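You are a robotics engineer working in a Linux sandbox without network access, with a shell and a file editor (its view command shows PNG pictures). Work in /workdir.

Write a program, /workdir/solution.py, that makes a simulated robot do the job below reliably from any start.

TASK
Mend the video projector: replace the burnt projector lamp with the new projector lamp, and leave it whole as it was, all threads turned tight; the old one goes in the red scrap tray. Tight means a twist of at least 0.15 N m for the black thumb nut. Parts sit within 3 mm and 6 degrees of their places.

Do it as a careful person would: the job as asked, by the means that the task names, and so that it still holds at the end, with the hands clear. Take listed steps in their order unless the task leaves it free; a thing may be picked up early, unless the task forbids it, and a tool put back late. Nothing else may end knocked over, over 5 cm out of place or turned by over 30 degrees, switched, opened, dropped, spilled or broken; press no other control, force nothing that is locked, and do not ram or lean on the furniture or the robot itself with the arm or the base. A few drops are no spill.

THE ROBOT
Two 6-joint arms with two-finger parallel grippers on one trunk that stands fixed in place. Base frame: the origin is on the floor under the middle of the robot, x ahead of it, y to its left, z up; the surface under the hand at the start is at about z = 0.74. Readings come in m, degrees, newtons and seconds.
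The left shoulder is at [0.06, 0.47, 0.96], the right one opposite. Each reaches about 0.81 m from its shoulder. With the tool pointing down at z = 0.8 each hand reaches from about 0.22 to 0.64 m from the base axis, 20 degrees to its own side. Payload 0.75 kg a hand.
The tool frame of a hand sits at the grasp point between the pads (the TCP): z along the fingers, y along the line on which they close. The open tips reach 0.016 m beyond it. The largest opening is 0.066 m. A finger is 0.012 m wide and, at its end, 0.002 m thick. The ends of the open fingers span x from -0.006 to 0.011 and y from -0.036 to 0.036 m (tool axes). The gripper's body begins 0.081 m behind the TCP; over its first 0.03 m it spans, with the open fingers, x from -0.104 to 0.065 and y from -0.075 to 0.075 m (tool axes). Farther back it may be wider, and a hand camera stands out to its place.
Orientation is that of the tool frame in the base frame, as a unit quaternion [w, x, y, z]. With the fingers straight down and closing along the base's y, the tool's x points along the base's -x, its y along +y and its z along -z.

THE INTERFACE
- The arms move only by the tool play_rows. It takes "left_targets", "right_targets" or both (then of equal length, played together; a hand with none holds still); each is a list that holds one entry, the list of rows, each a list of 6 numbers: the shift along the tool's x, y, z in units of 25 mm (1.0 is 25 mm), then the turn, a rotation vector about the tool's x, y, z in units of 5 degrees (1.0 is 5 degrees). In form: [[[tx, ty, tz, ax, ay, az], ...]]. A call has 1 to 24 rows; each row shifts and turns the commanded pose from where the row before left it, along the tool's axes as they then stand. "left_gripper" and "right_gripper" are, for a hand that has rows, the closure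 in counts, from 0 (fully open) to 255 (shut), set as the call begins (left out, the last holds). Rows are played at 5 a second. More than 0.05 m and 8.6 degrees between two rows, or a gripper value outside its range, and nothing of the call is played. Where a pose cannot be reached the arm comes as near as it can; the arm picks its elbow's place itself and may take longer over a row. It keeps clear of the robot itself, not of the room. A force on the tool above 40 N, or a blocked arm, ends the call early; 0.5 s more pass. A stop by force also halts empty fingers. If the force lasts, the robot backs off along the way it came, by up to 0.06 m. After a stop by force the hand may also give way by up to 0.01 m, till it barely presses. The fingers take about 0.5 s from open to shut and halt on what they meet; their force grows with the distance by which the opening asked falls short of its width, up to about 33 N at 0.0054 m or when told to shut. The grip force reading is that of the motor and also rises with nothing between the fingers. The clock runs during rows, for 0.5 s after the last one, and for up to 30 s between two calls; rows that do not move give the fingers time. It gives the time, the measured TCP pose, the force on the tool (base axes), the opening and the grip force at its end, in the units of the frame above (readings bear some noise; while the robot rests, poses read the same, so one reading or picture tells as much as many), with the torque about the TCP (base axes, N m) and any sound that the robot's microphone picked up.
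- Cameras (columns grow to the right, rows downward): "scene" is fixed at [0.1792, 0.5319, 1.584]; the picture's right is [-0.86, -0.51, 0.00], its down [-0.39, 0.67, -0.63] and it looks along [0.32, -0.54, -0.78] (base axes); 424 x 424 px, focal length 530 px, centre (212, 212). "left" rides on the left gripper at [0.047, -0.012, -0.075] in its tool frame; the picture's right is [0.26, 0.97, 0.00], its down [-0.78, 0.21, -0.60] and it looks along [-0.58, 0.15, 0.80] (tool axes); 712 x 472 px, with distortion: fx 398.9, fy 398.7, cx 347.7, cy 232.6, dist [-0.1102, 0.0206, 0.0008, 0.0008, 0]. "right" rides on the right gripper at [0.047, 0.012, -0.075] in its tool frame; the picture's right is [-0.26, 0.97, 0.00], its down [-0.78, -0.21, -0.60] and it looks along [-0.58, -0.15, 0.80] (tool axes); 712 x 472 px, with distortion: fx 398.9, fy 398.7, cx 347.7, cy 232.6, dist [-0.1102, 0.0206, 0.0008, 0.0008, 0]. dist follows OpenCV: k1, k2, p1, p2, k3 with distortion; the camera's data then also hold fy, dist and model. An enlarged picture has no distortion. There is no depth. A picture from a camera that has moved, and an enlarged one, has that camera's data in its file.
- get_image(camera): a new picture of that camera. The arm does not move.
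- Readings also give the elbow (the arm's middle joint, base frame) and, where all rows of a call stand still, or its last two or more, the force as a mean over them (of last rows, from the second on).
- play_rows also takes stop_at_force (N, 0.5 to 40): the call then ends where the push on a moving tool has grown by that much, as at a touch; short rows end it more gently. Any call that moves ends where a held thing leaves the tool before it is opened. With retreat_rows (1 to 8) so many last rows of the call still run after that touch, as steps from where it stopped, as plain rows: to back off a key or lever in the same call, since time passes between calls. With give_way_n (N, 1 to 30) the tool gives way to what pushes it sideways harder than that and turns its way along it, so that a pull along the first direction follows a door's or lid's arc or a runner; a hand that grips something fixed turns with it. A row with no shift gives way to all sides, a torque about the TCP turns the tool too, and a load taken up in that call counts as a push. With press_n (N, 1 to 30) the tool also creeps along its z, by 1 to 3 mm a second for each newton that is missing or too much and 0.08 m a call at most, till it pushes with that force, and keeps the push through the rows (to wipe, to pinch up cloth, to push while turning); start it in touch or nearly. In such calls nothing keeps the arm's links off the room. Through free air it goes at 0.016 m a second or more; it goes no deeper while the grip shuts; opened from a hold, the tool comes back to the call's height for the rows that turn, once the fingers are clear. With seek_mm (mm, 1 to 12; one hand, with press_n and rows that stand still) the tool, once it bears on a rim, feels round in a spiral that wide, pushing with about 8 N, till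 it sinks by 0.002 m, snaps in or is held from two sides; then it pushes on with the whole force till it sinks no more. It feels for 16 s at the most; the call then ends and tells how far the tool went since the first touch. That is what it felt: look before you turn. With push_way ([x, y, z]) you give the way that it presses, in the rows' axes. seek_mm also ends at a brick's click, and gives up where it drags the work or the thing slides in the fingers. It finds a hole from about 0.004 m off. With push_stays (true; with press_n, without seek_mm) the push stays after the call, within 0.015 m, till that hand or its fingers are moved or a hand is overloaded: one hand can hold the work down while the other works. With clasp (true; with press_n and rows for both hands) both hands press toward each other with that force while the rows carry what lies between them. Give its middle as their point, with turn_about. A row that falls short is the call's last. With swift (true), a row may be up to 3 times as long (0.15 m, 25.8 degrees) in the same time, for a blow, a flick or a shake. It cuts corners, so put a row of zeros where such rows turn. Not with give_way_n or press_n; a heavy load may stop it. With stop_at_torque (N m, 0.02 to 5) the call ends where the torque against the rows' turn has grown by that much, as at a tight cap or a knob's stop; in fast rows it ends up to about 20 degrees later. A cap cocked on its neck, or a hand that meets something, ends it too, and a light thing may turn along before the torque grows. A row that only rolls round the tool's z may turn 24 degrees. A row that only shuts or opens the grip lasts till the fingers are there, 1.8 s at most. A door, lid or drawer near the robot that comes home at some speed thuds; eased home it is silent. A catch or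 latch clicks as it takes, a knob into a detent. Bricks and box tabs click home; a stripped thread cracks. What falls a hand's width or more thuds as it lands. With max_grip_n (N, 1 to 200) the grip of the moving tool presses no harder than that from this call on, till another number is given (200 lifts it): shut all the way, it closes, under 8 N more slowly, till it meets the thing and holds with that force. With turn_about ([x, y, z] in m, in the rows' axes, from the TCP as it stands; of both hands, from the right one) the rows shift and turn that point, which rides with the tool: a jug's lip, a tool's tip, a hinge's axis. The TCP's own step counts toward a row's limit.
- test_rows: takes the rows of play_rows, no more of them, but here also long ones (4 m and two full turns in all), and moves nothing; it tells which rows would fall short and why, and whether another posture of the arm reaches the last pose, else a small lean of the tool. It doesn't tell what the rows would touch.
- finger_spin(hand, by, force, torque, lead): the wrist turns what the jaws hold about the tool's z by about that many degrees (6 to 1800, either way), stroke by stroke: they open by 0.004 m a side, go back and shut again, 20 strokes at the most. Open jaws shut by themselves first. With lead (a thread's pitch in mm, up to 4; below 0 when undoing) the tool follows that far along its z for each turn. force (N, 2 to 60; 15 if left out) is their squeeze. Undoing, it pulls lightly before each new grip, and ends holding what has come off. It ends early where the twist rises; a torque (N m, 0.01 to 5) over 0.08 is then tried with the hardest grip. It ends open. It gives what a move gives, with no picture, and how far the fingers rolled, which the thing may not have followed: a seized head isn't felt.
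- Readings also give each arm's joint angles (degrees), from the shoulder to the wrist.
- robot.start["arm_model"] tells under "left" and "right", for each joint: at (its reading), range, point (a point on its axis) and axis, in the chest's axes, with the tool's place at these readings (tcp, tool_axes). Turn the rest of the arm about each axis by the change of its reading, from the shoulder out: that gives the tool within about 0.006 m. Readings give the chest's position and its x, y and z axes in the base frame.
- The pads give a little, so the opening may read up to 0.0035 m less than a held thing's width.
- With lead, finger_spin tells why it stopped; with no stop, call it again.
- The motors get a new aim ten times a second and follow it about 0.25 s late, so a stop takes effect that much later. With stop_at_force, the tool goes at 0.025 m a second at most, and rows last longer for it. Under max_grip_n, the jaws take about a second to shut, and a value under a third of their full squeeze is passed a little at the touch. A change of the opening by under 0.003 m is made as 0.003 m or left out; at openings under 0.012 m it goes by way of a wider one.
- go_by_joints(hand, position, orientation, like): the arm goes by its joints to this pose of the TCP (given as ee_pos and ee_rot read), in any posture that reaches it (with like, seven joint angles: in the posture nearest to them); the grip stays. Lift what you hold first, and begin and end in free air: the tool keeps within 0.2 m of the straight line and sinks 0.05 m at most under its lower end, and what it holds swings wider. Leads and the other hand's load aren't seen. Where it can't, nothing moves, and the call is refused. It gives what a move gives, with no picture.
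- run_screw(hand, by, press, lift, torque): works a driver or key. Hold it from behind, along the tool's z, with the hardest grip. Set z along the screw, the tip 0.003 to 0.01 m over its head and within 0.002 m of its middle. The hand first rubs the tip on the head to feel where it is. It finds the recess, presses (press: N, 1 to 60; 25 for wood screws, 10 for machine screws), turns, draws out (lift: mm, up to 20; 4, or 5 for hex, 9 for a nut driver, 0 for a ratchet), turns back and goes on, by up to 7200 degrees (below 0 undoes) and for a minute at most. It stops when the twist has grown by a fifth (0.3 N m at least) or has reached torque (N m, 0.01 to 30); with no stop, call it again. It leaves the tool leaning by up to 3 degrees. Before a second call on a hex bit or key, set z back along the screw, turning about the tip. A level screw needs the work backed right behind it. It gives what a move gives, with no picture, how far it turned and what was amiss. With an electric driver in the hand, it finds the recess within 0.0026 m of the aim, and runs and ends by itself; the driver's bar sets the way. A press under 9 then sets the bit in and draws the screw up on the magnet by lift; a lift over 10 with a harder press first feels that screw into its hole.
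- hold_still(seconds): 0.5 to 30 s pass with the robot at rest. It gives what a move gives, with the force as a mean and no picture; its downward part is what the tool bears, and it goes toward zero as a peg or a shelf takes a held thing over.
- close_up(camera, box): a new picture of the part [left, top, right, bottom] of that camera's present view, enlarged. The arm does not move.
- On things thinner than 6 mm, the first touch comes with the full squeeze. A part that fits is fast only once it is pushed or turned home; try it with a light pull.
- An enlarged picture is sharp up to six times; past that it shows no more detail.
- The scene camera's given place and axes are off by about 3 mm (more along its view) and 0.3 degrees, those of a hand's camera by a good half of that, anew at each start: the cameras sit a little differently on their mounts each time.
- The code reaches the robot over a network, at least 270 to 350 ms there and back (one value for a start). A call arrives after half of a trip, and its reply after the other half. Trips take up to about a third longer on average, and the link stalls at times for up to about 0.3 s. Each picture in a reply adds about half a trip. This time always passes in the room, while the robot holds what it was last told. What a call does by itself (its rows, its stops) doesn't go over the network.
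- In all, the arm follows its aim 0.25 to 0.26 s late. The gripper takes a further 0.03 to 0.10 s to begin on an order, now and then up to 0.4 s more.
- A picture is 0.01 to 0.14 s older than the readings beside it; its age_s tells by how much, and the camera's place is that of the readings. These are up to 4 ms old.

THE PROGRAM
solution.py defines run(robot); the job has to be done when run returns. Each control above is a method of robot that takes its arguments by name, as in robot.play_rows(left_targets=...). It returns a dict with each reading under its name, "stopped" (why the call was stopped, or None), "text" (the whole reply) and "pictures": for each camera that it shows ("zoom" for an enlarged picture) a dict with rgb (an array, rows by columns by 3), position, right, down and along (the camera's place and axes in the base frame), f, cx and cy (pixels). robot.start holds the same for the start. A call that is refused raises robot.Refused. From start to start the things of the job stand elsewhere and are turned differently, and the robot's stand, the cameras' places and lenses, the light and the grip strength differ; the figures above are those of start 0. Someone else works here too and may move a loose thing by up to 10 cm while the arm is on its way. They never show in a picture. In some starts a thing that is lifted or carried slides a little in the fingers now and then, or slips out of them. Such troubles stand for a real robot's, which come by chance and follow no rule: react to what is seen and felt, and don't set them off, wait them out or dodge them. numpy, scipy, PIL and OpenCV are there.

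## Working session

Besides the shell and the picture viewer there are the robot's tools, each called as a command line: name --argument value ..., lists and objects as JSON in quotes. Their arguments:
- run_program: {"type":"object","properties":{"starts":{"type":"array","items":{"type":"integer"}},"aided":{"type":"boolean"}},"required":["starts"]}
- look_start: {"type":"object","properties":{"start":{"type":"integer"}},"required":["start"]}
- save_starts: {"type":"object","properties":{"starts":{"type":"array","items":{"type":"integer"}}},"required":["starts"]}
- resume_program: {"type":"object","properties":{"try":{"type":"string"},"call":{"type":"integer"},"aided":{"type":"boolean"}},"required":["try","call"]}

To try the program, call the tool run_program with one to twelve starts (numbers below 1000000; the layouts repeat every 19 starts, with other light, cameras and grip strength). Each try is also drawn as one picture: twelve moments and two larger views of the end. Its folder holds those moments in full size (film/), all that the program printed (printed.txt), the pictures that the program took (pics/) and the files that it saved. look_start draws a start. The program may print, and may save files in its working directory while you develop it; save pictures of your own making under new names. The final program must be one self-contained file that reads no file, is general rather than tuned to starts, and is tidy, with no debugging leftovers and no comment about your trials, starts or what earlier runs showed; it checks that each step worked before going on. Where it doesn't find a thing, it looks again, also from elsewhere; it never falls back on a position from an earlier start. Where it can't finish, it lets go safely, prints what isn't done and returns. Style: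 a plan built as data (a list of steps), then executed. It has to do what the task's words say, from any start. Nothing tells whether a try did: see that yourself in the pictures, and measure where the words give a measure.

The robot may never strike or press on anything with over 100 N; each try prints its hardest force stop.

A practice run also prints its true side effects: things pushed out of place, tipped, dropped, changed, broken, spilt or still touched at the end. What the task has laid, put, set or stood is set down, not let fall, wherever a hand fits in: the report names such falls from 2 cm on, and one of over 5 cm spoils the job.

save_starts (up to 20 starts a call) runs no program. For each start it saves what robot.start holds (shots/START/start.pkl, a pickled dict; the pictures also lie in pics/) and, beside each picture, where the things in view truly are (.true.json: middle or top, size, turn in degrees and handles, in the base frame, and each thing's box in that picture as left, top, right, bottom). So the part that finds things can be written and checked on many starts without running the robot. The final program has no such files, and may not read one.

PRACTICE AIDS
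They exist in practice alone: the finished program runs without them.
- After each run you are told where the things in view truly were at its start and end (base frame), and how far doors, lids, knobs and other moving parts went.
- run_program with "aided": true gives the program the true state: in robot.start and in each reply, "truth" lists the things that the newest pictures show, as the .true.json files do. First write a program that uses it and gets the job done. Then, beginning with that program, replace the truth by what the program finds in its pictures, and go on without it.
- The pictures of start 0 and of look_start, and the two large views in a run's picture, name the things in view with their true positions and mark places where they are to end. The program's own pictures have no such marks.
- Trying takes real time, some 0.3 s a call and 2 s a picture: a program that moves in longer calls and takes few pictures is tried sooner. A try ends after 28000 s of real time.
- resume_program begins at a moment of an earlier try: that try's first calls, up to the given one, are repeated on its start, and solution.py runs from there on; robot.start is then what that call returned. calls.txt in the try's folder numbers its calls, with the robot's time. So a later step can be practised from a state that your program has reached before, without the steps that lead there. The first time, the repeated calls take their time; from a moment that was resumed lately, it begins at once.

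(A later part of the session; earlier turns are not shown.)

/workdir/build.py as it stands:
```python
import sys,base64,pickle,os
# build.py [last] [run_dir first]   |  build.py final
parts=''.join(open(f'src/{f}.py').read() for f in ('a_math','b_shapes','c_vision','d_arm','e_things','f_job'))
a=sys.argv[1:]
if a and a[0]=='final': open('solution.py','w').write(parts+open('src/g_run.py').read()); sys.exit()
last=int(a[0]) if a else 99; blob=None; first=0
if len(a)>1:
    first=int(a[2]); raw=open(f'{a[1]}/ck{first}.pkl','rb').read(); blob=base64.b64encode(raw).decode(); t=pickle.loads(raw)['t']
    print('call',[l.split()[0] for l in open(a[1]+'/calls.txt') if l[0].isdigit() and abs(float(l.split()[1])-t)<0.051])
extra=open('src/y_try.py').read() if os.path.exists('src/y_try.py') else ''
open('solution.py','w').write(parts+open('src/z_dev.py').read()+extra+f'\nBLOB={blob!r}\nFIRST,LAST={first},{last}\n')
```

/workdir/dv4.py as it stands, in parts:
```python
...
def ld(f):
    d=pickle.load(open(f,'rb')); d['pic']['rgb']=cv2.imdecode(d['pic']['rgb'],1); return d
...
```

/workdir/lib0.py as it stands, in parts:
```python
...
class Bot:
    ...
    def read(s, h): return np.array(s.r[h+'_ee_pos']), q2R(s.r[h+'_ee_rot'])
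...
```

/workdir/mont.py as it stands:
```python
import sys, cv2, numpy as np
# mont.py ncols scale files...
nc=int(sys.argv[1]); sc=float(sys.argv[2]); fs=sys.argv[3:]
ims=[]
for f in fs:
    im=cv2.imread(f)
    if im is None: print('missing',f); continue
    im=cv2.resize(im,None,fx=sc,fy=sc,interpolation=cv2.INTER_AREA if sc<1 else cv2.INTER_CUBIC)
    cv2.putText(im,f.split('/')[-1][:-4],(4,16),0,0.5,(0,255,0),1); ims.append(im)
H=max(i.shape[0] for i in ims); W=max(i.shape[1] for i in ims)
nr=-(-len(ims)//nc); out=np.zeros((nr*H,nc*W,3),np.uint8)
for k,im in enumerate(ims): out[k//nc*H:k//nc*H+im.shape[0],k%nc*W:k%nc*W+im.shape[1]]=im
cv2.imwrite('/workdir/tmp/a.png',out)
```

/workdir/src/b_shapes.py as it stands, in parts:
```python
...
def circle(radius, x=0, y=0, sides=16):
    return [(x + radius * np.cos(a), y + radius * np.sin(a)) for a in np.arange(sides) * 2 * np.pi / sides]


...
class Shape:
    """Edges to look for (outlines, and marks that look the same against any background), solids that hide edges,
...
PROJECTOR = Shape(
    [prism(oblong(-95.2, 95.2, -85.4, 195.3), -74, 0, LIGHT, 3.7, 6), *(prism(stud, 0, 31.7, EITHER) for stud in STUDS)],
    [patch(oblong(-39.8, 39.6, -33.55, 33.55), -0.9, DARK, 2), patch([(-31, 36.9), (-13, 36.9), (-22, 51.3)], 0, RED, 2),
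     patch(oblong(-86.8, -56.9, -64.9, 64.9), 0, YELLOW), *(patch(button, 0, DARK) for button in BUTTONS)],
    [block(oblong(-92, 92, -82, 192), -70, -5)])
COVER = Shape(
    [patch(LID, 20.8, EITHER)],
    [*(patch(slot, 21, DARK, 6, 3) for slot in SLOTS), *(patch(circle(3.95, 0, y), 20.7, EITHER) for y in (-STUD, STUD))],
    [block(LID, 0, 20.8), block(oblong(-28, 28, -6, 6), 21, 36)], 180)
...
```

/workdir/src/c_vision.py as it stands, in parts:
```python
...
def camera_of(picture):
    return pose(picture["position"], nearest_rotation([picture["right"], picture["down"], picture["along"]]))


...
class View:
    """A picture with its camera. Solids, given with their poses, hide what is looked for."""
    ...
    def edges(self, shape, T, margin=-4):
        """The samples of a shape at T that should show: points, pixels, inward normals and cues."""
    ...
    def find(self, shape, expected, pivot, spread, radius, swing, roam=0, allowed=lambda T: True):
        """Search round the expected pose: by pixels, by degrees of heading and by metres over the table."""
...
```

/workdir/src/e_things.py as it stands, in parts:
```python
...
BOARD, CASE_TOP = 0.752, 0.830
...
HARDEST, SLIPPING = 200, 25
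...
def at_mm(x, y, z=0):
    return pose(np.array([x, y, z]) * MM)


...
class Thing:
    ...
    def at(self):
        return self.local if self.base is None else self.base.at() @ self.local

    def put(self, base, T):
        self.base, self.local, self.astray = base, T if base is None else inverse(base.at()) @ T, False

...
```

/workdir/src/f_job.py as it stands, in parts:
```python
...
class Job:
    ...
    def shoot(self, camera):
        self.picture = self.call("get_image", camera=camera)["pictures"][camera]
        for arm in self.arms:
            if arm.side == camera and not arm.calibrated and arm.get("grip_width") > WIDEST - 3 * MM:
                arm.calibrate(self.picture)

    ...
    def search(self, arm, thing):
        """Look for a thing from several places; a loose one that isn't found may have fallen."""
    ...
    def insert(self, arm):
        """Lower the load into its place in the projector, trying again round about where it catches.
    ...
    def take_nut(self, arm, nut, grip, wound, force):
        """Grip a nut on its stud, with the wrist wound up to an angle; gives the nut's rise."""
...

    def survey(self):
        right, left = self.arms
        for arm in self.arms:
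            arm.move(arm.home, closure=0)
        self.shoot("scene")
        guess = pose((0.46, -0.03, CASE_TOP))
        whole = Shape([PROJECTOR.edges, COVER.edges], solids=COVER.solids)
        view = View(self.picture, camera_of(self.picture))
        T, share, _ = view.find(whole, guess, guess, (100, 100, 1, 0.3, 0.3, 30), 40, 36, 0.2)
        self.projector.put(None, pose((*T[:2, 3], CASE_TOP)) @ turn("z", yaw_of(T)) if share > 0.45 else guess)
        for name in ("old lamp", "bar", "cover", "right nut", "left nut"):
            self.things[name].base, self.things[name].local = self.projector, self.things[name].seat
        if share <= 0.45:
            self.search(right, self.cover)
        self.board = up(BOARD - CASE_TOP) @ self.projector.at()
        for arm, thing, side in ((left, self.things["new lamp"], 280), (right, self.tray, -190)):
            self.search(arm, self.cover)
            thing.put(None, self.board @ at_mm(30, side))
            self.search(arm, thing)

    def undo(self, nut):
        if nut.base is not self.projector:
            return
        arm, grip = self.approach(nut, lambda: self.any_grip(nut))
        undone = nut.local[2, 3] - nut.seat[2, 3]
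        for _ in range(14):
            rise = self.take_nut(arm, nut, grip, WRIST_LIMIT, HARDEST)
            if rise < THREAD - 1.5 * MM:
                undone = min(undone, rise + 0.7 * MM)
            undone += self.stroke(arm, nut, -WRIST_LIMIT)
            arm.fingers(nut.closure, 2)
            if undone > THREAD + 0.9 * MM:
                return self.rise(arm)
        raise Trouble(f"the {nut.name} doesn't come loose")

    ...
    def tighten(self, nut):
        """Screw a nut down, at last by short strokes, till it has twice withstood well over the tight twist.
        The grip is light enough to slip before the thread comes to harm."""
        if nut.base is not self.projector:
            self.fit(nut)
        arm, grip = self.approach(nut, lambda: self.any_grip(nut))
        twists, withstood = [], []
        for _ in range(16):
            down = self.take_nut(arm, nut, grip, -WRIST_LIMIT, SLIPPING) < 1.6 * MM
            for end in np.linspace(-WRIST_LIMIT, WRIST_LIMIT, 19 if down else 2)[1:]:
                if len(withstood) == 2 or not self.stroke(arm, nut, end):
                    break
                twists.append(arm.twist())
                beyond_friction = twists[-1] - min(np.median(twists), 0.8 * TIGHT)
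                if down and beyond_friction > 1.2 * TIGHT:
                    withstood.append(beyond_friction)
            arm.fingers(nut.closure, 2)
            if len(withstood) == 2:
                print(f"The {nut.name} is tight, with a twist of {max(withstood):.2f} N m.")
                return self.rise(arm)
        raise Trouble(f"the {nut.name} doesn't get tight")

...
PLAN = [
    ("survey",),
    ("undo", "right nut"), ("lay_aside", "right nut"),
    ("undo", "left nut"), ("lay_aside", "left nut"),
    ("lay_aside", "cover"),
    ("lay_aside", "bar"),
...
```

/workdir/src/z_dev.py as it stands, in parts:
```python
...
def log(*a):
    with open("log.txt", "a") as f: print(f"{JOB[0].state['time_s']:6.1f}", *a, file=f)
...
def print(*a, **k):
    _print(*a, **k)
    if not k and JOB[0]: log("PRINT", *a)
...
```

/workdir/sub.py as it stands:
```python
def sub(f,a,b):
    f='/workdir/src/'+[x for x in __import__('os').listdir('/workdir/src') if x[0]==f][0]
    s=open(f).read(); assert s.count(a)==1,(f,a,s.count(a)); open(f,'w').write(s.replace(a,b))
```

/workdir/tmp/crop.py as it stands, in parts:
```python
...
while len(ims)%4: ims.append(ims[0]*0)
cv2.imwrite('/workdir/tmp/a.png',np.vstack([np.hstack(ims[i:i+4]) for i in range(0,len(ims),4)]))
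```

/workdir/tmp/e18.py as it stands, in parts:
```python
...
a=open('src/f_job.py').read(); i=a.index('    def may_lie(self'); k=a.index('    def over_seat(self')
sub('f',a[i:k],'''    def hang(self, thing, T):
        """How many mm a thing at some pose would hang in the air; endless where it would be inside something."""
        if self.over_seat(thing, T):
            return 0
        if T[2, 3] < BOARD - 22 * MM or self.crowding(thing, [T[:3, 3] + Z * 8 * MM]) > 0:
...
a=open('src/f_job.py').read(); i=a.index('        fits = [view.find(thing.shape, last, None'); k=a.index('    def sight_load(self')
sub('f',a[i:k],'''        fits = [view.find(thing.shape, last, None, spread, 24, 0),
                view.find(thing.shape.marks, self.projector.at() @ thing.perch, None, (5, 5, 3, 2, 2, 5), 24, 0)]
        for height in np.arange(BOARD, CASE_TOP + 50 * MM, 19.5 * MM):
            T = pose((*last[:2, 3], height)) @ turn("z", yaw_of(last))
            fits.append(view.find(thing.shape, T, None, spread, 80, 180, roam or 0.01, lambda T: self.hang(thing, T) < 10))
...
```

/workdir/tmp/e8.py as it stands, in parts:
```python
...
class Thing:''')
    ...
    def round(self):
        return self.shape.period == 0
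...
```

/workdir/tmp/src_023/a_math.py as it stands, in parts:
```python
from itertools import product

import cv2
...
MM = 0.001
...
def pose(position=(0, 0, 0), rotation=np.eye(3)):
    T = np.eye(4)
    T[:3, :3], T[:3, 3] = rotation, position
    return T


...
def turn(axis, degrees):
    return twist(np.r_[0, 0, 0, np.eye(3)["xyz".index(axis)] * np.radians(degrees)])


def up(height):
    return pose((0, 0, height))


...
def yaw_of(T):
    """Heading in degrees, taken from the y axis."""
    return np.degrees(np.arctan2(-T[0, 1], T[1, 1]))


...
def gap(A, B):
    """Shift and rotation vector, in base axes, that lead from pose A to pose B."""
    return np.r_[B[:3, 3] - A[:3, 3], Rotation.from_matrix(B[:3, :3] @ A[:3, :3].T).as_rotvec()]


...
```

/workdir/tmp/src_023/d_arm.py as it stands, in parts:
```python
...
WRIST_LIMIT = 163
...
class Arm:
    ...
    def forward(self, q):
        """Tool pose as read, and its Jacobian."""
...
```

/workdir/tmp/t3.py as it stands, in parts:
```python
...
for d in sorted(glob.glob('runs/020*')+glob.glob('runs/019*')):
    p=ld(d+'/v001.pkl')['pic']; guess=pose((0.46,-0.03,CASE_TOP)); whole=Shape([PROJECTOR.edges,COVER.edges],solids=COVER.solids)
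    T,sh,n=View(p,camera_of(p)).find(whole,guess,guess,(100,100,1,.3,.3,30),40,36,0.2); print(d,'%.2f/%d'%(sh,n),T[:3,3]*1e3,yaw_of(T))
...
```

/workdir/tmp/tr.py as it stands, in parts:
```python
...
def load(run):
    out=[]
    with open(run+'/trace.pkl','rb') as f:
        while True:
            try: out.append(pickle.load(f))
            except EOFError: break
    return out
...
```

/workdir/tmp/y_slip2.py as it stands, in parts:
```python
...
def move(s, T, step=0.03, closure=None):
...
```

```bash
cd /workdir && for p in "308 593 601" "308 624 631" "300 666 675" "311 198 209"; do set -- $p; echo "== $p"; awk -v a=$2 -v b=$3 '$1>a && $1<b' runs/025_start$1/trace.txt | cut -c1-60; done; python3 - <<'EOF'
import sys; sys.path.insert(0,'/workdir')
from dv4 import *
import re
for r in sorted(glob.glob('runs/0[12]*_start*')):
    if not os.path.exists(r+'/trace.pkl') or r[5:8]=='024': continue
    f=open(r+'/trace.pkl','rb'); T=[]
    while True:
        try: T.append(pickle.load(f))
        except EOFError: break
    for i,t in enumerate(T):
        if t['stop'] and 'left the tool' in t['stop']:
            if 'J' not in globals():
                class R: pass
                rr=R(); rr.start=pickle.load(open('shots/0/start.pkl','rb')); J=Job(rr)
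            arm=[a for a in J.arms if a.side==t['side']][0]
            k=i
            while k>0 and 'fingers' not in T[k]['who']: k-=1
            P=[arm.forward(x['at'])[0][:3,3] for x in T[k:i+1]]
            L=open(r+'/log.txt').read().split('\n'); step=[l for l in L if '=====' in l and float(l.split()[0])<t['t']][-1]
            print(r[5:],step.split('=====')[1],f"t+{t['t']-T[k]['t']:.1f}s up {1e3*(P[-1][2]-P[0][2]):.0f} aside {1e3*np.linalg.norm((P[-1]-P[0])[:2]):.0f} path {1e3*sum(np.linalg.norm(np.diff(P,axis=0),axis=1)):.0f}",t['stop'][:18])
EOF
```

```text
== 308 593 601
 593.2 l steer<sink<straddle      n 2 z 823.5 off [ 0.1 -0.1
 595.4 l fingers<pick<bring       n 6 z 821.5 off [-0.7 -0.2
 596.8 l move<lift_to<pick        n 3 z 832.3 off [-2.6  0.8
 600.1 l move<lift_to<go_over     n14 z 897.6 off [ 0.0  0.0
== 308 624 631
 626.3 l fingers<pick<bring       n 6 z 824.5 off [-0.8  0.1
 627.7 l move<lift_to<pick        n 3 z 838.0 off [-0.6 -0.3
 630.6 l move<lift_to<go_over     n14 z 887.6 off [ 0.0 -0.0
== 300 666 675
 666.6 r steer<sink<straddle      n 3 z 823.4 off [-0.1 -0.6
 668.8 r fingers<pick<bring       n 6 z 823.2 off [-0.1 -0.7
 670.3 r move<lift_to<pick        n 3 z 830.5 off [-0.0 -1.2
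 671.5 r move<lift_to<pick        n 2 z 837.5 off [-0.2 -1.1
 674.4 r move<lift_to<go_over     n14 z 884.3 off [ 0.0  0.0
== 311 198 209
 198.6 r steer<sink<straddle      n 2 z 876.1 off [ 0.4  0.2
 200.8 r fingers<pick<lay_aside   n 6 z 875.8 off [ 0.3  0.2
 202.4 r move<lift_to<pick        n 4 z 894.0 off [-0.6 -0.5
 204.4 r move<lift_to<go_over     n 3 z 907.7 off [ 0.7  0.3
 206.8 r move<go_over<travel      n 8 z 908.1 off [ 0.4 -0.1
 208.5 r move<go_over<travel      n 6 z 830.5 off [ 0.0 -0.0
019_start5  1 undo ['right nut'] t+61.6s up -51 aside 57 path 1032 stopped in row 19 
020_start18  3 undo ['left nut'] t+38.7s up 63 aside 279 path 585 stopped in row 19 
020_start6  14 tighten ['left nut'] t+24.8s up 0 aside 16 path 53 stopped in row 14 
020_start6  14 tighten ['left nut'] t+16.0s up -0 aside 42 path 70 stopped in row 18 
020_start6  14 tighten ['left nut'] t+18.3s up -0 aside 13 path 74 stopped in row 18 
020_start6  14 tighten ['left nut'] t+19.3s up -5 aside 20 path 86 stopped in row 23 
020_start6  14 tighten ['left nut'] t+22.6s up -0 aside 17 path 81 stopped in row 24 
021_start100  12 tighten ['right nut'] t+18.7s up 4 aside 12 path 48 stopped in row 12 
021_start100  12 tighten ['right nut'] t+20.3s up -56 aside 34 path 84 stopped in row 10 
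021_start100  12 tighten ['right nut'] t+19.0s up -54 aside 15 path 87 stopped in row 12 
021_start100  12 tighten ['right nut'] t+19.6s up -53 aside 13 path 103 stopped in row 11 
021_start101  14 tighten ['left nut'] t+16.1s up -1 aside 16 path 48 stopped in row 12 
021_start101  14 tighten ['left nut'] t+16.3s up -47 aside 6 path 77 stopped in row 12 
021_start101  14 tighten ['left nut'] t+16.2s up -43 aside 8 path 78 stopped in row 11 
021_start101  14 tighten ['left nut'] t+21.4s up -50 aside 3 path 92 stopped in row 11 
021_start102  12 tighten ['right nut'] t+15.2s up -1 aside 17 path 52 stopped in row 12 
021_start102  12 tighten ['right nut'] t+16.9s up -50 aside 10 path 81 stopped in row 12 
021_start102  12 tighten ['right nut'] t+19.3s up -47 aside 6 path 93 stopped in row 11 
021_start102  12 tighten ['right nut'] t+19.8s up -43 aside 6 path 82 stopped in row 11 
021_start104  10 fit ['cover'] t+5.0s up 85 aside 1 path 85 stopped in row 8 (
021_start104  12 tighten ['right nut'] t+17.7s up -3 aside 18 path 49 stopped in row 12 
021_start104  12 tighten ['right nut'] t+17.9s up -48 aside 6 path 84 stopped in row 12 
021_start104  12 tighten ['right nut'] t+18.2s up -53 aside 4 path 79 stopped in row 12 
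021_start104  12 tighten ['right nut'] t+16.3s up -47 aside 12 path 78 stopped in row 12 
021_start105  12 tighten ['right nut'] t+16.5s up 1 aside 21 path 49 stopped in row 11 
021_start105  12 tighten ['right nut'] t+19.0s up -53 aside 6 path 87 stopped in row 11 
021_start105  12 tighten ['right nut'] t+21.1s up -38 aside 14 path 93 stopped in row 9 (
021_start105  12 tighten ['right nut'] t+21.6s up -54 aside 17 path 93 stopped in row 11 
021_start108  14 tighten ['left nut'] t+14.7s up -1 aside 16 path 49 stopped in row 12 
021_start108  14 tighten ['left nut'] t+20.1s up -53 aside 2 path 82 stopped in row 12 
021_start108  14 tighten ['left nut'] t+18.0s up -37 aside 31 path 78 stopped in row 12 
021_start108  14 tighten ['left nut'] t+18.3s up -51 aside 33 path 84 stopped in row 11 
021_start109  6 lay_aside ['bar'] t+2.2s up 35 aside 2 path 35 stopped in row 5 (
021_start113  3 undo ['left nut'] t+16.0s up -1 aside 16 path 56 stopped in row 10 
021_start113  14 tighten ['left nut'] t+18.2s up -3 aside 15 path 56 stopped in row 12 
021_start114  14 tighten ['left nut'] t+14.3s up -2 aside 22 path 46 stopped in row 11 
021_start114  14 tighten ['left nut'] t+18.8s up -51 aside 1 path 89 stopped in row 12 
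021_start114  14 tighten ['left nut'] t+16.9s up -50 aside 5 path 98 stopped in row 10 
021_start114  14 tighten ['left nut'] t+19.0s up -58 aside 6 path 91 stopped in row 12 
021_start115  7 scrap ['old lamp'] t+2.3s up 62 aside 1 path 62 stopped in row 7 (
021_start115  7 scrap ['old lamp'] t+2.4s up 47 aside 1 path 47 stopped in row 6 (
021_start115  14 tighten ['left nut'] t+15.3s up -4 aside 15 path 50 stopped in row 12 
021_start115  14 tighten ['left nut'] t+18.1s up -49 aside 0 path 78 stopped in row 12 
021_start115  14 tighten ['left nut'] t+18.4s up -43 aside 25 path 87 stopped in row 12 
021_start115  14 tighten ['left nut'] t+17.9s up -54 aside 32 path 90 stopped in row 11 
021_start117  12 tighten ['right nut'] t+21.3s up 3 aside 11 path 65 stopped in row 11 
021_start117  12 tighten ['right nut'] t+23.7s up -47 aside 4 path 82 stopped in row 12 
021_start117  12 tighten ['right nut'] t+20.8s up -47 aside 10 path 76 stopped in row 12 
021_start117  12 tighten ['right nut'] t+19.6s up -50 aside 33 path 88 stopped in row 11 
022_start100  1 probe ['right nut'] t+38.7s up 6 aside 13 path 53 stopped in row 2 (
022_start100  1 probe ['right nut'] t+23.8s up -3 aside 27 path 61 stopped in row 2 (
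022_start100  2 probe ['left nut'] t+38.5s up 2 aside 17 path 58 stopped in row 1 (
022_start102  1 probe ['right nut'] t+41.5s up 6 aside 13 path 51 stopped in row 2 (
022_start102  1 probe ['right nut'] t+26.9s up -8 aside 33 path 59 stopped in row 2 (
022_start102  2 probe ['left nut'] t+43.2s up 6 aside 10 path 58 stopped in row 2 (
022_start113  1 probe ['right nut'] t+40.4s up 5 aside 12 path 54 stopped in row 2 (
022_start113  2 probe ['left nut'] t+34.3s up 4 aside 18 path 59 stopped in row 2 (
022_start113  2 probe ['left nut'] t+22.8s up -3 aside 51 path 82 stopped in row 2 (
023_start195  1 undo ['right nut'] t+2.7s up 2 aside 18 path 18 stopped in row 7 (
023_start203  5 lay_aside ['cover'] t+5.0s up 60 aside 1 path 60 stopped in row 5 (
025_start300  8 fit ['new lamp'] t+5.6s up 61 aside 2 path 61 stopped in row 5 (
025_start304  3 undo ['left nut'] t+2.7s up -1 aside 19 path 19 stopped in row 7 (
025_start308  8 fit ['new lamp'] t+4.7s up 76 aside 2 path 76 stopped in row 7 (
025_start308  8 fit ['new lamp'] t+4.3s up 63 aside 1 path 63 stopped in row 6 (
025_start311  2 lay_aside ['right nut'] t+7.7s up -45 aside 209 path 319 stopped in row 4 (
```

```bash
cd /workdir && for s in 300 301 302 303 304 305 306 307 308 309 310 311; do for st in 12 14; do echo -n "$s $st: "; awk "/===== $st /{p=1;next} /=====/{p=0} p" runs/025_start$s/log.txt | grep stroke | sed -E 's/.* M //' | tr '\n' ' ' | awk '{s=""; for(i=1;i<=NF;i++) if(i<=4||i>NF-9) s=s" "$i; else if(i==5) s=s" .."; print NF, s}'; done; done; awk "/===== 12 /{p=1;next} /=====/{p=0} p" runs/025_start307/log.txt | tail -12 | cut -c1-150
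```

```text
300 12: 39  0.06 0.08 0.13 0.07 .. 0.07 0.09 0.06 0.08 0.07 0.05 0.12 0.27 0.39
300 14: 59  0.07 0.04 0.04 0.08 .. 0.13 0.10 0.09 0.16 0.27 0.37 0.24 0.24 0.38
301 12: 38  0.17 0.05 0.08 0.04 .. 0.07 0.13 0.09 0.06 0.08 0.09 0.15 0.30 0.39
301 14: 37  0.06 0.06 0.06 0.06 .. 0.11 0.12 0.06 0.03 0.07 0.04 0.12 0.35 0.36
302 12: 37  0.07 0.09 0.07 0.08 .. 0.04 0.10 0.09 0.04 0.07 0.12 0.18 0.42 0.39
302 14: 39  0.10 0.08 0.06 0.12 .. 0.09 0.09 0.11 0.14 0.07 0.07 0.16 0.30 0.40
303 12: 40  0.11 0.05 0.09 0.08 .. 0.08 0.07 0.13 0.09 0.10 0.10 0.17 0.28 0.49
303 14: 23  0.09 0.07 0.08 0.08 .. 0.14 0.22 0.21 0.17 0.14 0.09 0.18 0.33 0.49
304 12: 57  0.07 0.11 0.07 0.06 .. 0.07 0.05 0.06 0.05 0.05 0.09 0.22 0.45 0.32
304 14: 43  0.06 0.05 0.08 0.09 .. 0.14 0.12 0.12 0.24 0.39 0.24 0.24 0.25 0.50
305 12: 41  0.07 0.09 0.11 0.09 .. 0.07 0.11 0.09 0.08 0.15 0.27 0.38 0.13 0.35
305 14: 40  0.10 0.10 0.08 0.10 .. 0.15 0.19 0.16 0.15 0.13 0.15 0.28 0.46 0.46
306 12: 39  0.08 0.07 0.10 0.10 .. 0.05 0.09 0.05 0.07 0.08 0.22 0.33 0.11 0.34
306 14: 60  0.06 0.07 0.13 0.12 .. 0.13 0.10 0.12 0.23 0.19 0.43 0.29 0.06 0.42
307 12: 39  0.06 0.11 0.07 0.03 .. 0.08 0.13 0.11 0.13 0.12 0.24 0.14 0.29 0.29
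307 14: 37  0.09 0.09 0.09 0.06 .. 0.05 0.08 0.10 0.09 0.11 0.09 0.20 0.33 0.34
308 12: 20  0.09 0.08 0.05 0.08 .. 0.09 0.11 0.09 0.08 0.11 0.11 0.22 0.40 0.44
308 14: 56  0.11 0.10 0.09 0.15 .. 0.09 0.12 0.14 0.16 0.16 0.18 0.19 0.38 0.51
309 12: 40  0.04 0.06 0.10 0.09 .. 0.14 0.13 0.10 0.11 0.11 0.10 0.23 0.44 0.44
309 14: 37  0.05 0.01 0.07 0.04 .. 0.07 0.10 0.05 0.07 0.09 0.08 0.20 0.33 0.37
310 12: 40  0.07 0.09 0.12 0.07 .. 0.07 0.10 0.08 0.07 0.08 0.06 0.16 0.28 0.39
310 14: 58  0.10 0.11 0.08 0.06 .. 0.10 0.09 0.12 0.08 0.06 0.07 0.21 0.45 0.45
311 12: 37  0.10 0.11 0.08 0.09 .. 0.10 0.10 0.08 0.09 0.07 0.08 0.15 0.30 0.35
311 14: 39  0.11 0.07 0.08 0.07 .. 0.09 0.11 0.10 0.08 0.14 0.29 0.26 0.27 0.41
1027.6   stroke -0.05 rise 0.2 [-0.2  0.1 -0.1] w 0.024 M 0.10
1028.8   stroke -0.05 rise 0.2 [-0.2 -0.0  0.0] w 0.024 M 0.11
1030.1   stroke -0.05 rise 0.1 [-0.1  0.1 -0.1] w 0.024 M 0.08
1031.3   stroke -0.05 rise 0.1 [-0.1  0.2  0.0] w 0.024 M 0.13
1032.6   stroke -0.05 rise 0.0 [-0.1  0.1  0.2] w 0.024 M 0.11
1033.8   stroke -0.05 rise 0.0 [-0.0  0.1  0.0] w 0.024 M 0.13
1035.1   stroke -0.05 rise 0.0 [-0.0  0.3  0.0] w 0.024 M 0.12
1036.4   stroke -0.05 rise 0.0 [0.1 0.1 0.0] w 0.024 M 0.24
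1037.6   stroke -0.05 rise 0.0 [-1.0  2.0  0.1] w 0.0231 M 0.14
1038.9   stroke -0.05 rise 0.0 [0.3 0.4 0.3] w 0.0225 M 0.29
1040.2   stroke -0.05 rise 0.0 [ 1.0  2.3 -0.1] w 0.0222 M 0.29
1042.0 PRINT The right nut is tight, with a twist of 0.19 N m.
```

```bash
cd /workdir && cat > tmp/e21.py <<'EOF'
from sub import sub
sub('f','''    def survey(self):
        right, left = self.arms
        for arm in self.arms:
            arm.move(arm.home, closure=0)
        self.shoot("scene")
        guess = pose((0.46, -0.03, CASE_TOP))
        whole = Shape([PROJECTOR.edges, COVER.edges], solids=COVER.solids)
        view = View(self.picture, camera_of(self.picture))
        T, share, _ = view.find(whole, guess, guess, (100, 100, 1, 0.3, 0.3, 30), 40, 36, 0.2)
        self.projector.put(None, pose((*T[:2, 3], CASE_TOP)) @ turn("z", yaw_of(T)) if share > 0.45 else guess)
        for name in ("old lamp", "bar", "cover", "right nut", "left nut"):
            self.things[name].base, self.things[name].local = self.projector, self.things[name].seat
        if share <= 0.45:
            self.search(right, self.cover)
        self.board = up(BOARD - CASE_TOP) @ self.projector.at()
        for arm, thing, side in ((left, self.things["new lamp"], 280), (right, self.tray, -190)):
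            self.search(arm, self.cover)
            thing.put(None, self.board @ at_mm(30, side))
            self.search(arm, thing)
''','''    def survey(self):
        """The scene camera tells where to look for the projector. Each hand's camera then has to find it,
        and beside it the new lamp or the tray."""
        right, left = self.arms
        for arm in self.arms:
            arm.move(arm.home, closure=0)
        self.shoot("scene")
        ahead = pose((0.45, 0, CASE_TOP))
        whole = Shape([PROJECTOR.edges, COVER.edges], solids=COVER.solids)
        view = View(self.picture, camera_of(self.picture))
        T, share, _ = view.find(whole, ahead, ahead, (100, 100, 1, 0.3, 0.3, 30), 40, 36, 0.2)
        self.projector.put(None, pose((*T[:2, 3], CASE_TOP)) @ turn("z", yaw_of(T)) if share > 0.45 else ahead)
        for name in ("old lamp", "bar", "cover", "right nut", "left nut"):
            self.things[name].base, self.things[name].local = self.projector, self.things[name].seat
        for arm, thing, side in ((left, self.things["new lamp"], 280), (right, self.tray, -190)):
            self.search(arm, self.cover)
            self.board = up(BOARD - CASE_TOP) @ self.projector.at()
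            thing.put(None, self.board @ at_mm(30, side))
            self.search(arm, thing)
''')
sub('f','''        The grip is light enough to slip before the thread comes to harm."""''','''        The grip is light, so that it slips before the thread comes to harm, unless that proves too weak."""''')
sub('f','''        for _ in range(16):
            down = self.take_nut(arm, nut, grip, -WRIST_LIMIT, SLIPPING) < 1.6 * MM
''','''        for force in [SLIPPING] * 10 + [HARDEST] * 6:
            down = self.take_nut(arm, nut, grip, -WRIST_LIMIT, force) < 1.6 * MM
''')
sub('f','''    def undo(self, nut):
''','''    def undo(self, nut):
        """Unscrew a nut, watching it rise, till it rests loose on its stud."""
''')
sub('a','''from itertools import product
''','''"""Replace the lamp of a video projector.

Things are found by matching their edges in the pictures. Each sighting also corrects the reading of the hand that
took the picture. PLAN, at the end, lists the steps; each checks its result and is tried again after a mishap.
"""
from itertools import product
''')
EOF
PYTHONPATH=. python3 tmp/e21.py; cat > tmp/sc.py <<'EOF'
import sys; sys.path.insert(0,'/workdir')
from dv4 import *
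import re
for r in sorted(glob.glob('runs/02[1345]_start*')):
    f=r+'/v001.pkl'
    if not os.path.exists(f): continue
    d=ld(f)
    if d['camera']!='scene': continue
    whole = Shape([PROJECTOR.edges, COVER.edges], solids=COVER.solids); out=[]
    for g in ((0.46,-0.03),(0.45,0)):
        view=View(d['pic'],camera_of(d['pic'])); a=pose((*g,CASE_TOP))
        T,share,n=view.find(whole,a,a,(100,100,1,0.3,0.3,30),40,36,0.2); out.append((T,share,n))
    print(r[5:],f"{out[0][1]:.2f} {out[1][1]:.2f}",np.round(out[1][0][:2,3]*1e3),'diff %.1f'%(1e3*np.linalg.norm(gap(out[0][0],out[1][0])[:3])),end=' | ')
EOF
timeout 550 python3 tmp/sc.py
```

```text
021_start100 0.76 0.76 [454.00  57.00] diff 0.3 | 021_start101 0.90 0.90 [ 488.00 -127.00] diff 0.2 | 021_start102 0.88 0.88 [ 448.00 -129.00] diff 0.0 | 021_start104 0.94 0.94 [452.00  12.00] diff 0.1 | 021_start105 0.91 0.91 [444.00 -35.00] diff 0.1 | 021_start106 0.94 0.94 [453.00  13.00] diff 0.0 | 021_start108 0.70 0.70 [ 442.00 -135.00] diff 0.2 | 021_start109 0.74 0.74 [444.00 -36.00] diff 0.1 | 021_start113 0.61 0.61 [506.00 -84.00] diff 0.1 | 021_start114 0.55 0.56 [449.00 -39.00] diff 0.1 | 021_start115 0.74 0.74 [445.00 -38.00] diff 0.4 | 021_start117 0.73 0.73 [ 449.00 -133.00] diff 0.1 | 023_start190 0.71 0.71 [441.00 -35.00] diff 0.1 | 023_start193 0.41 0.42 [ 452.00 -139.00] diff 0.1 | 023_start195 0.60 0.60 [446.00  51.00] diff 0.1 | 023_start196 0.86 0.85 [ 502.00 -135.00] diff 0.0 | 023_start197 0.70 0.70 [ 437.00 -135.00] diff 0.1 | 023_start198 0.91 0.91 [441.00 -32.00] diff 0.0 | 023_start199 0.68 0.68 [447.00  14.00] diff 0.1 | 023_start201 0.68 0.67 [443.00  10.00] diff 0.1 | 023_start202 0.78 0.78 [455.00   8.00] diff 0.3 | 023_start203 0.95 0.95 [ 442.00 -122.00] diff 0.1 | 023_start206 0.93 0.93 [ 450.00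 -130.00] diff 0.1 | 023_start208 0.89 0.88 [510.00 -96.00] diff 0.4 | 024_start209 0.56 0.47 [438.00 -17.00] diff 26.2 | 024_start210 0.45 0.46 [444.00 -40.00] diff 0.3 | 024_start212 0.43 0.43 [ 443.00 -130.00] diff 0.3 | 024_start214 0.91 0.91 [439.00  68.00] diff 0.1 | 024_start215 0.88 0.87 [ 499.00 -133.00] diff 0.2 | 024_start216 0.37 0.40 [ 443.00 -135.00] diff 4.3 | 024_start218 0.94 0.94 [450.00  14.00] diff 0.1 | 024_start227 0.36 0.34 [546.00 221.00] diff 19.1 | 025_start300 0.88 0.88 [451.00 -36.00] diff 0.0 | 025_start301 0.67 0.67 [ 446.00 -137.00] diff 0.3 | 025_start302 0.46 0.46 [450.00 -28.00] diff 0.2 | 025_start303 0.71 0.72 [494.00 -78.00] diff 0.2 | 025_start304 0.93 0.92 [445.00 -34.00] diff 0.1 | 025_start305 0.39 0.39 [448.00 -28.00] diff 0.1 | 025_start306 0.80 0.80 [447.00 -34.00] diff 0.0 | 025_start307 0.93 0.93 [ 446.00 -128.00] diff 0.0 | 025_start308 0.69 0.69 [448.00 -32.00] diff 0.0 | 025_start309 0.97 0.97 [453.00  63.00] diff 0.0 | 025_start310 0.62 0.62 [ 489.00 -131.00] diff 0.1 | 025_start311 0.66 0.66 [ 443.00 -145.00] diff 0.1 | 
```

```bash
cd /workdir && python3 mont.py 4 0.9 runs/023_start193/v001.jpg runs/024_start209/v001.jpg runs/024_start210/v001.jpg runs/024_start212/v001.jpg runs/024_start216/v001.jpg runs/024_start227/v001.jpg runs/025_start305/v001.jpg runs/025_start302/v001.jpg 2>&1 | tail -2; ls runs/025_start305/pics | head -5; for r in 023_start193 024_start227 025_start305 024_start209; do head -8 runs/$r/log.txt | cut -c1-150; done
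```

```text
    H=max(i.shape[0] for i in ims); W=max(i.shape[1] for i in ims)
ValueError: max() iterable argument is empty
000_left.json
000_left.png
000_right.json
000_right.png
000_scene.json
   0.0 ===== 0 survey []
  12.2 v002 sight r cover 0.19/65 0.83/320 OK err [0.0 0.0 0.0][-2.0  0.2  0.0] moved [ -14.6 -101.7] 2.2
  21.7 v003 sight l new lamp 0.22/48 0.92/198 OK err [0.0 0.0 0.2][3.7 0.6 0.0] moved [-10.7   5.7] 76.1
  30.6 v004 sight r tray 0.85/105 0.85/105 OK err [ 0.0  0.0 -5.6][-2.0  0.6  0.0] moved [-2.7 -1.7] -0.3
  30.6 ===== 1 undo ['right nut']
  30.6   grip right nut ('right', 0, 0)
  34.6 v005 sight r cover 0.90/208 0.90/208 OK err [2.6 0.8 0.0][-2.0  0.3  0.5] moved [0.0 0.0] 0.0
  40.0 v006 sight r cover 0.94/163 0.94/163 OK err [ 2.6  0.8 -0.3][-1.8  0.3  0.5] moved [-0.1 -0.1] 0.2
   0.0 ===== 0 survey []
  11.7 v002 sight r cover 0.34/120 0.91/321 OK err [ 0.0  0.0 -0.5][-0.5 -0.9 -0.0] moved [ 35.9 -50.9] 3.5
  20.9 v003 sight l cover 0.95/323 0.96/324 OK err [ -7.0 -11.5   2.4][-5.9  0.0  6.0] moved [0.0 0.0] 0.0
  24.9 v004 sight l new lamp 0.16/34 0.96/195 OK err [ -7.0 -11.5   1.3][-5.9  0.3  6.0] moved [-7.7  0.3] 112.1
  33.2 v005 sight r cover 0.96/337 0.96/338 OK err [ 3.6 -0.2 -0.1][-0.5 -0.8 -0.1] moved [0.0 0.0] -0.0
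  37.1 v006 sight r tray 0.83/103 0.85/105 OK err [ 3.6 -0.2 -2.3][-0.5  0.4 -0.1] moved [ 3.6 -4.7] 0.2
  37.1 ===== 1 undo ['right nut']
  37.1   grip right nut ('right', 0, 0)
   0.0 ===== 0 survey []
  12.2 v002 sight r cover 0.93/332 0.93/332 OK err [13.3 -9.2 -0.6][-1.6  0.8  5.9] moved [0.0 0.0] 0.0
  21.6 v003 sight l cover 0.92/330 0.92/329 OK err [ 7.3 13.8  0.4][ 3.4 -0.0 -2.6] moved [0.0 0.0] 0.0
  25.9 v004 sight l new lamp 0.16/34 0.97/209 OK err [ 7.3 13.8  0.1][ 3.5  0.2 -2.6] moved [-13.6  -0.6] 39.5
  34.0 v005 sight r cover 0.97/334 0.98/336 OK err [12.7 -9.7 -0.5][-1.6  0.7  6.0] moved [0.0 0.0] 0.0
  37.9 v006 sight r tray 0.82/102 0.85/106 OK err [12.7 -9.7 -2.3][-1.4  1.9  6.0] moved [14.1 -7.9] 0.1
  37.9 ===== 1 undo ['right nut']
  37.9   grip right nut ('right', 0, 0)
   0.0 ===== 0 survey []
  11.3 v002 sight l cover 0.97/337 0.97/337 OK err [ 3.1 -5.0 -2.3][ 4.2  1.9 -1.1] moved [-0.0 -0.0] 0.0
  15.6 v003 sight l new lamp 0.08/17 0.96/195 OK err [ 3.1 -5.0 -1.3][ 4.2  1.9 -1.1] moved [-26.0  27.5] 155.4
  23.6 v004 sight r cover 0.96/334 0.96/334 OK err [-8.3  8.4  0.3][ 0.9 -2.7 -1.5] moved [-0.0 -0.0] -0.0
  27.5 v005 sight r tray 0.83/100 0.87/103 OK err [-8.3  8.4 -1.2][ 0.9 -1.3 -1.5] moved [12.1  2.1] 0.3
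  27.5 ===== 1 undo ['right nut']
  27.5   grip right nut ('right', 0, 0)
  31.0 v006 sight r cover 0.85/192 0.85/193 OK err [-9.2  5.9 -0.1][ 1.1 -2.6 -1.4] moved [-0.0  0.0] 0.0
```

```bash
cd /workdir && cat > tmp/sc2.py <<'EOF'
import sys; sys.path.insert(0,'/workdir')
from dv4 import *
ims=[]
for r in '023_start193 024_start209 024_start210 024_start212 024_start216 024_start227 025_start305 025_start302'.split():
    d=ld(f'runs/{r}/v001.pkl'); whole = Shape([PROJECTOR.edges, COVER.edges], solids=COVER.solids)
    view=View(d['pic'],camera_of(d['pic'])); a=pose((0.45,0,CASE_TOP))
    T,share,n=view.find(whole,a,a,(100,100,1,0.3,0.3,30),40,36,0.2); im=d['pic']['rgb'][:,:,::-1].copy()
    for u in view.edges(whole,T)[1]: cv2.circle(im,(int(u[0]*16),int(u[1]*16)),10,(0,255,0),-1,cv2.LINE_AA,4)
    cv2.putText(im,f"{r[-3:]} {share:.2f}",(5,20),0,0.7,(0,255,255),2); ims.append(cv2.resize(im,(400,400)))
cv2.imwrite('tmp/a.png',np.vstack([np.hstack(ims[:4]),np.hstack(ims[4:])]))
EOF
python3 tmp/sc2.py
```

```text
(no output)
```

View /workdir/tmp/a.png

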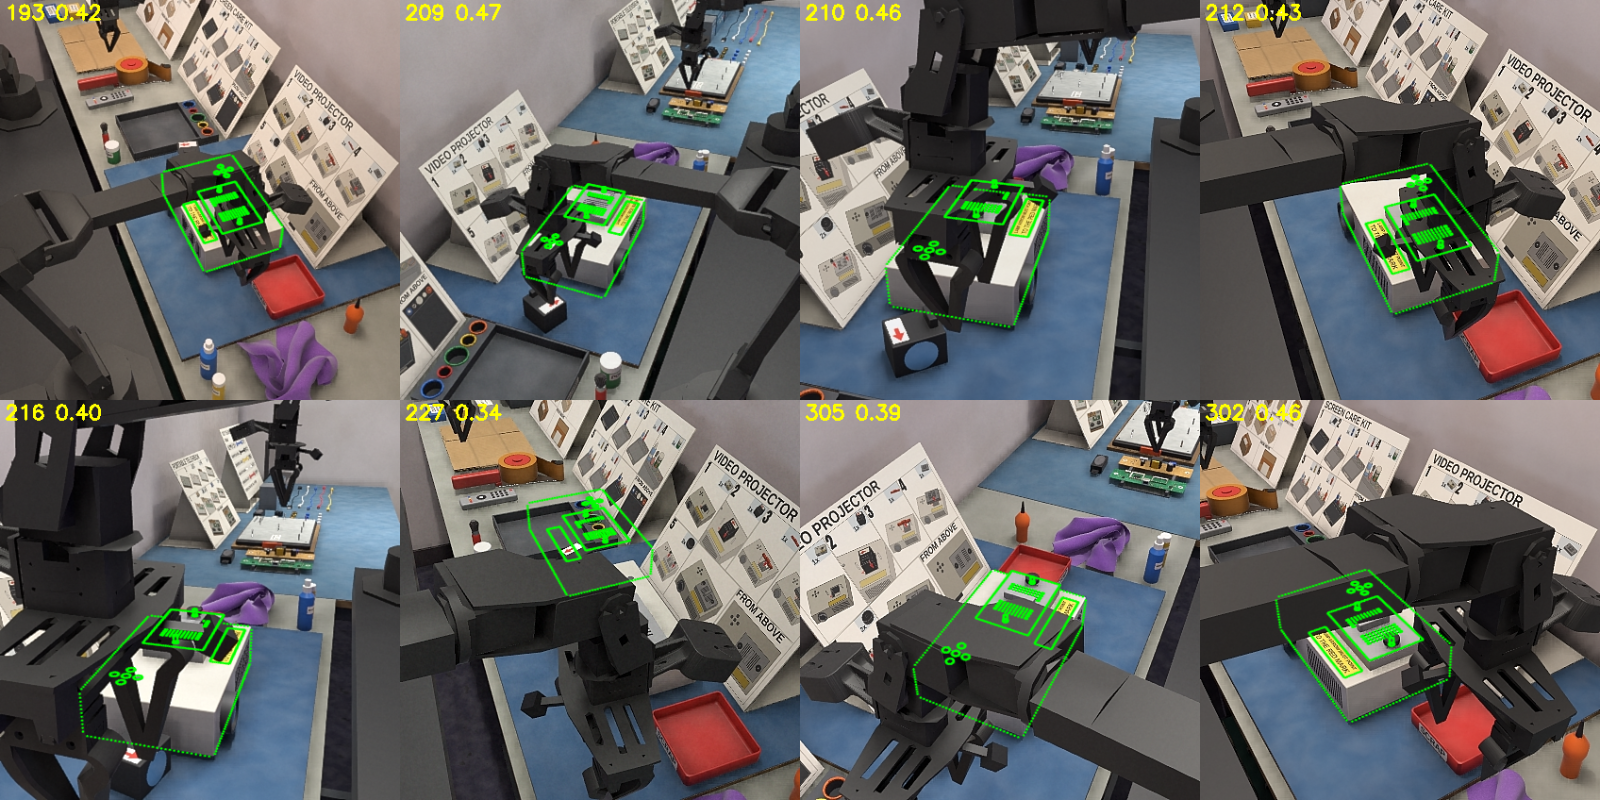

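```bash
cd /workdir && cat > tmp/sc3.py <<'EOF'
import sys; sys.path.insert(0,'/workdir')
from dv4 import *
W={0:(447,-35),3:(447,-135),5:(447,65),6:(497,-135),9:(447,15),18:(497,-85)}
for k in (1,2,4,8,10,14,15,17): W[k]=W[0]
for k in (7,13,16): W[k]=W[3]
for k in (11,12): W[k]=W[9]
for r in sorted(glob.glob('runs/02[1345]_start*')):
    d=ld(r+'/v001.pkl'); whole = Shape([PROJECTOR.edges, COVER.edges], solids=COVER.solids); out=[]
    p=json.load(open(r+'/pics/000_scene.json')); p['rgb']=cv2.imread(r+'/pics/000_scene.png')[:,:,::-1]
    for pic in (p,d['pic']):
        view=View(pic,camera_of(pic)); a=pose((0.45,0,CASE_TOP))
        T,share,n=view.find(whole,a,a,(100,100,1,0.3,0.3,30),40,36,0.2); out.append((share,np.linalg.norm(T[:2,3]*1e3-W[int(r.split('start')[1])%19]),yaw_of(T)))
    print(r[-3:],' '.join(f"{s:.2f}/{e:.0f}/{y:.0f}" for s,e,y in out),end=' | ')
EOF
timeout 550 python3 tmp/sc3.py
```

```text
100 0.89/10/0 0.76/11/0 | 101 0.91/12/-0 0.90/12/-0 | 102 0.86/6/-0 0.88/6/-0 | 104 0.71/6/-0 0.94/6/-0 | 105 0.83/3/0 0.91/3/0 | 106 0.74/6/0 0.94/6/0 | 108 0.72/5/0 0.70/5/0 | 109 0.74/4/0 0.74/4/0 | 113 0.82/9/0 0.61/9/-0 | 114 0.79/4/-0 0.56/5/-0 | 115 0.75/4/0 0.74/3/0 | 117 0.74/2/-0 0.73/3/-0 | 190 0.88/6/0 0.71/6/0 | 193 0.81/8/-0 0.42/6/0 | 195 0.86/13/-0 0.60/15/-0 | 196 0.83/5/0 0.85/5/0 | 197 0.73/10/0 0.70/10/0 | 198 0.90/7/-0 0.91/6/-0 | 199 0.87/1/-0 0.68/1/-1 | 201 0.66/7/-0 0.67/7/-0 | 202 0.72/10/-0 0.78/10/-0 | 203 0.74/14/0 0.95/14/1 | 206 0.79/6/-0 0.93/6/0 | 208 0.65/18/-0 0.88/17/-0 | 209 0.82/12/-0 0.47/20/-0 | 210 0.84/5/0 0.46/6/0 | 212 0.91/6/-0 0.43/6/0 | 214 0.85/8/0 0.91/8/0 | 215 0.89/3/-0 0.87/3/-0 | 216 0.78/5/-0 0.40/4/-0 | 218 0.79/3/0 0.94/3/0 | 227 0.90/4/0 0.34/310/2 | 300 0.70/4/-0 0.88/4/-0 | 301 0.88/2/-0 0.67/2/-0 | 302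 0.85/8/0 0.46/8/-0 | 303 0.91/8/0 0.72/8/0 | 304 0.79/2/-0 0.92/2/-0 | 305 0.90/5/0 0.39/7/0 | 306 0.85/1/0 0.80/1/0 | 307 0.78/7/0 0.93/7/0 | 308 0.73/2/-0 0.69/3/-0 | 309 0.86/6/-0 0.97/6/-0 | 310 0.91/9/0 0.62/9/0 | 311 0.71/10/-0 0.66/11/-0 | 
```

```bash
cd /workdir && cat > tmp/e22.py <<'EOF'
from sub import sub
sub('f','''        view = View(self.picture, camera_of(self.picture))
        T, share, _ = view.find(whole, ahead, ahead, (100, 100, 1, 0.3, 0.3, 30), 40, 36, 0.2)
        self.projector.put(None, pose((*T[:2, 3], CASE_TOP)) @ turn("z", yaw_of(T)) if share > 0.45 else ahead)
''','''        views = [View(picture, camera_of(picture)) for picture in (self.robot.start["pictures"]["scene"], self.picture)]
        T, share, _ = max((view.find(whole, ahead, ahead, (100, 100, 1, 0.3, 0.3, 30), 40, 36, 0.2) for view in views), key=merit)
        self.projector.put(None, pose((*T[:2, 3], CASE_TOP)) @ turn("z", yaw_of(T)) if share > 0.5 else ahead)
''')
sub('f','''        """The scene camera tells where to look for the projector. Each hand's camera then has to find it,
        and beside it the new lamp or the tray."""''','''        """The scene camera, before and after the arms are parked, tells where to look for the projector.
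        Each hand's camera then has to find it, and beside it the new lamp or the tray."""''')
EOF
PYTHONPATH=. python3 tmp/e22.py; python3 build.py; python3 -c "
import ast;ast.parse(open('solution.py').read())"; rm -rf runs/019_* runs/020_*; df -h . | tail -1
```

```text
/dev/vda        252G  6.4G   75G   8% /
```

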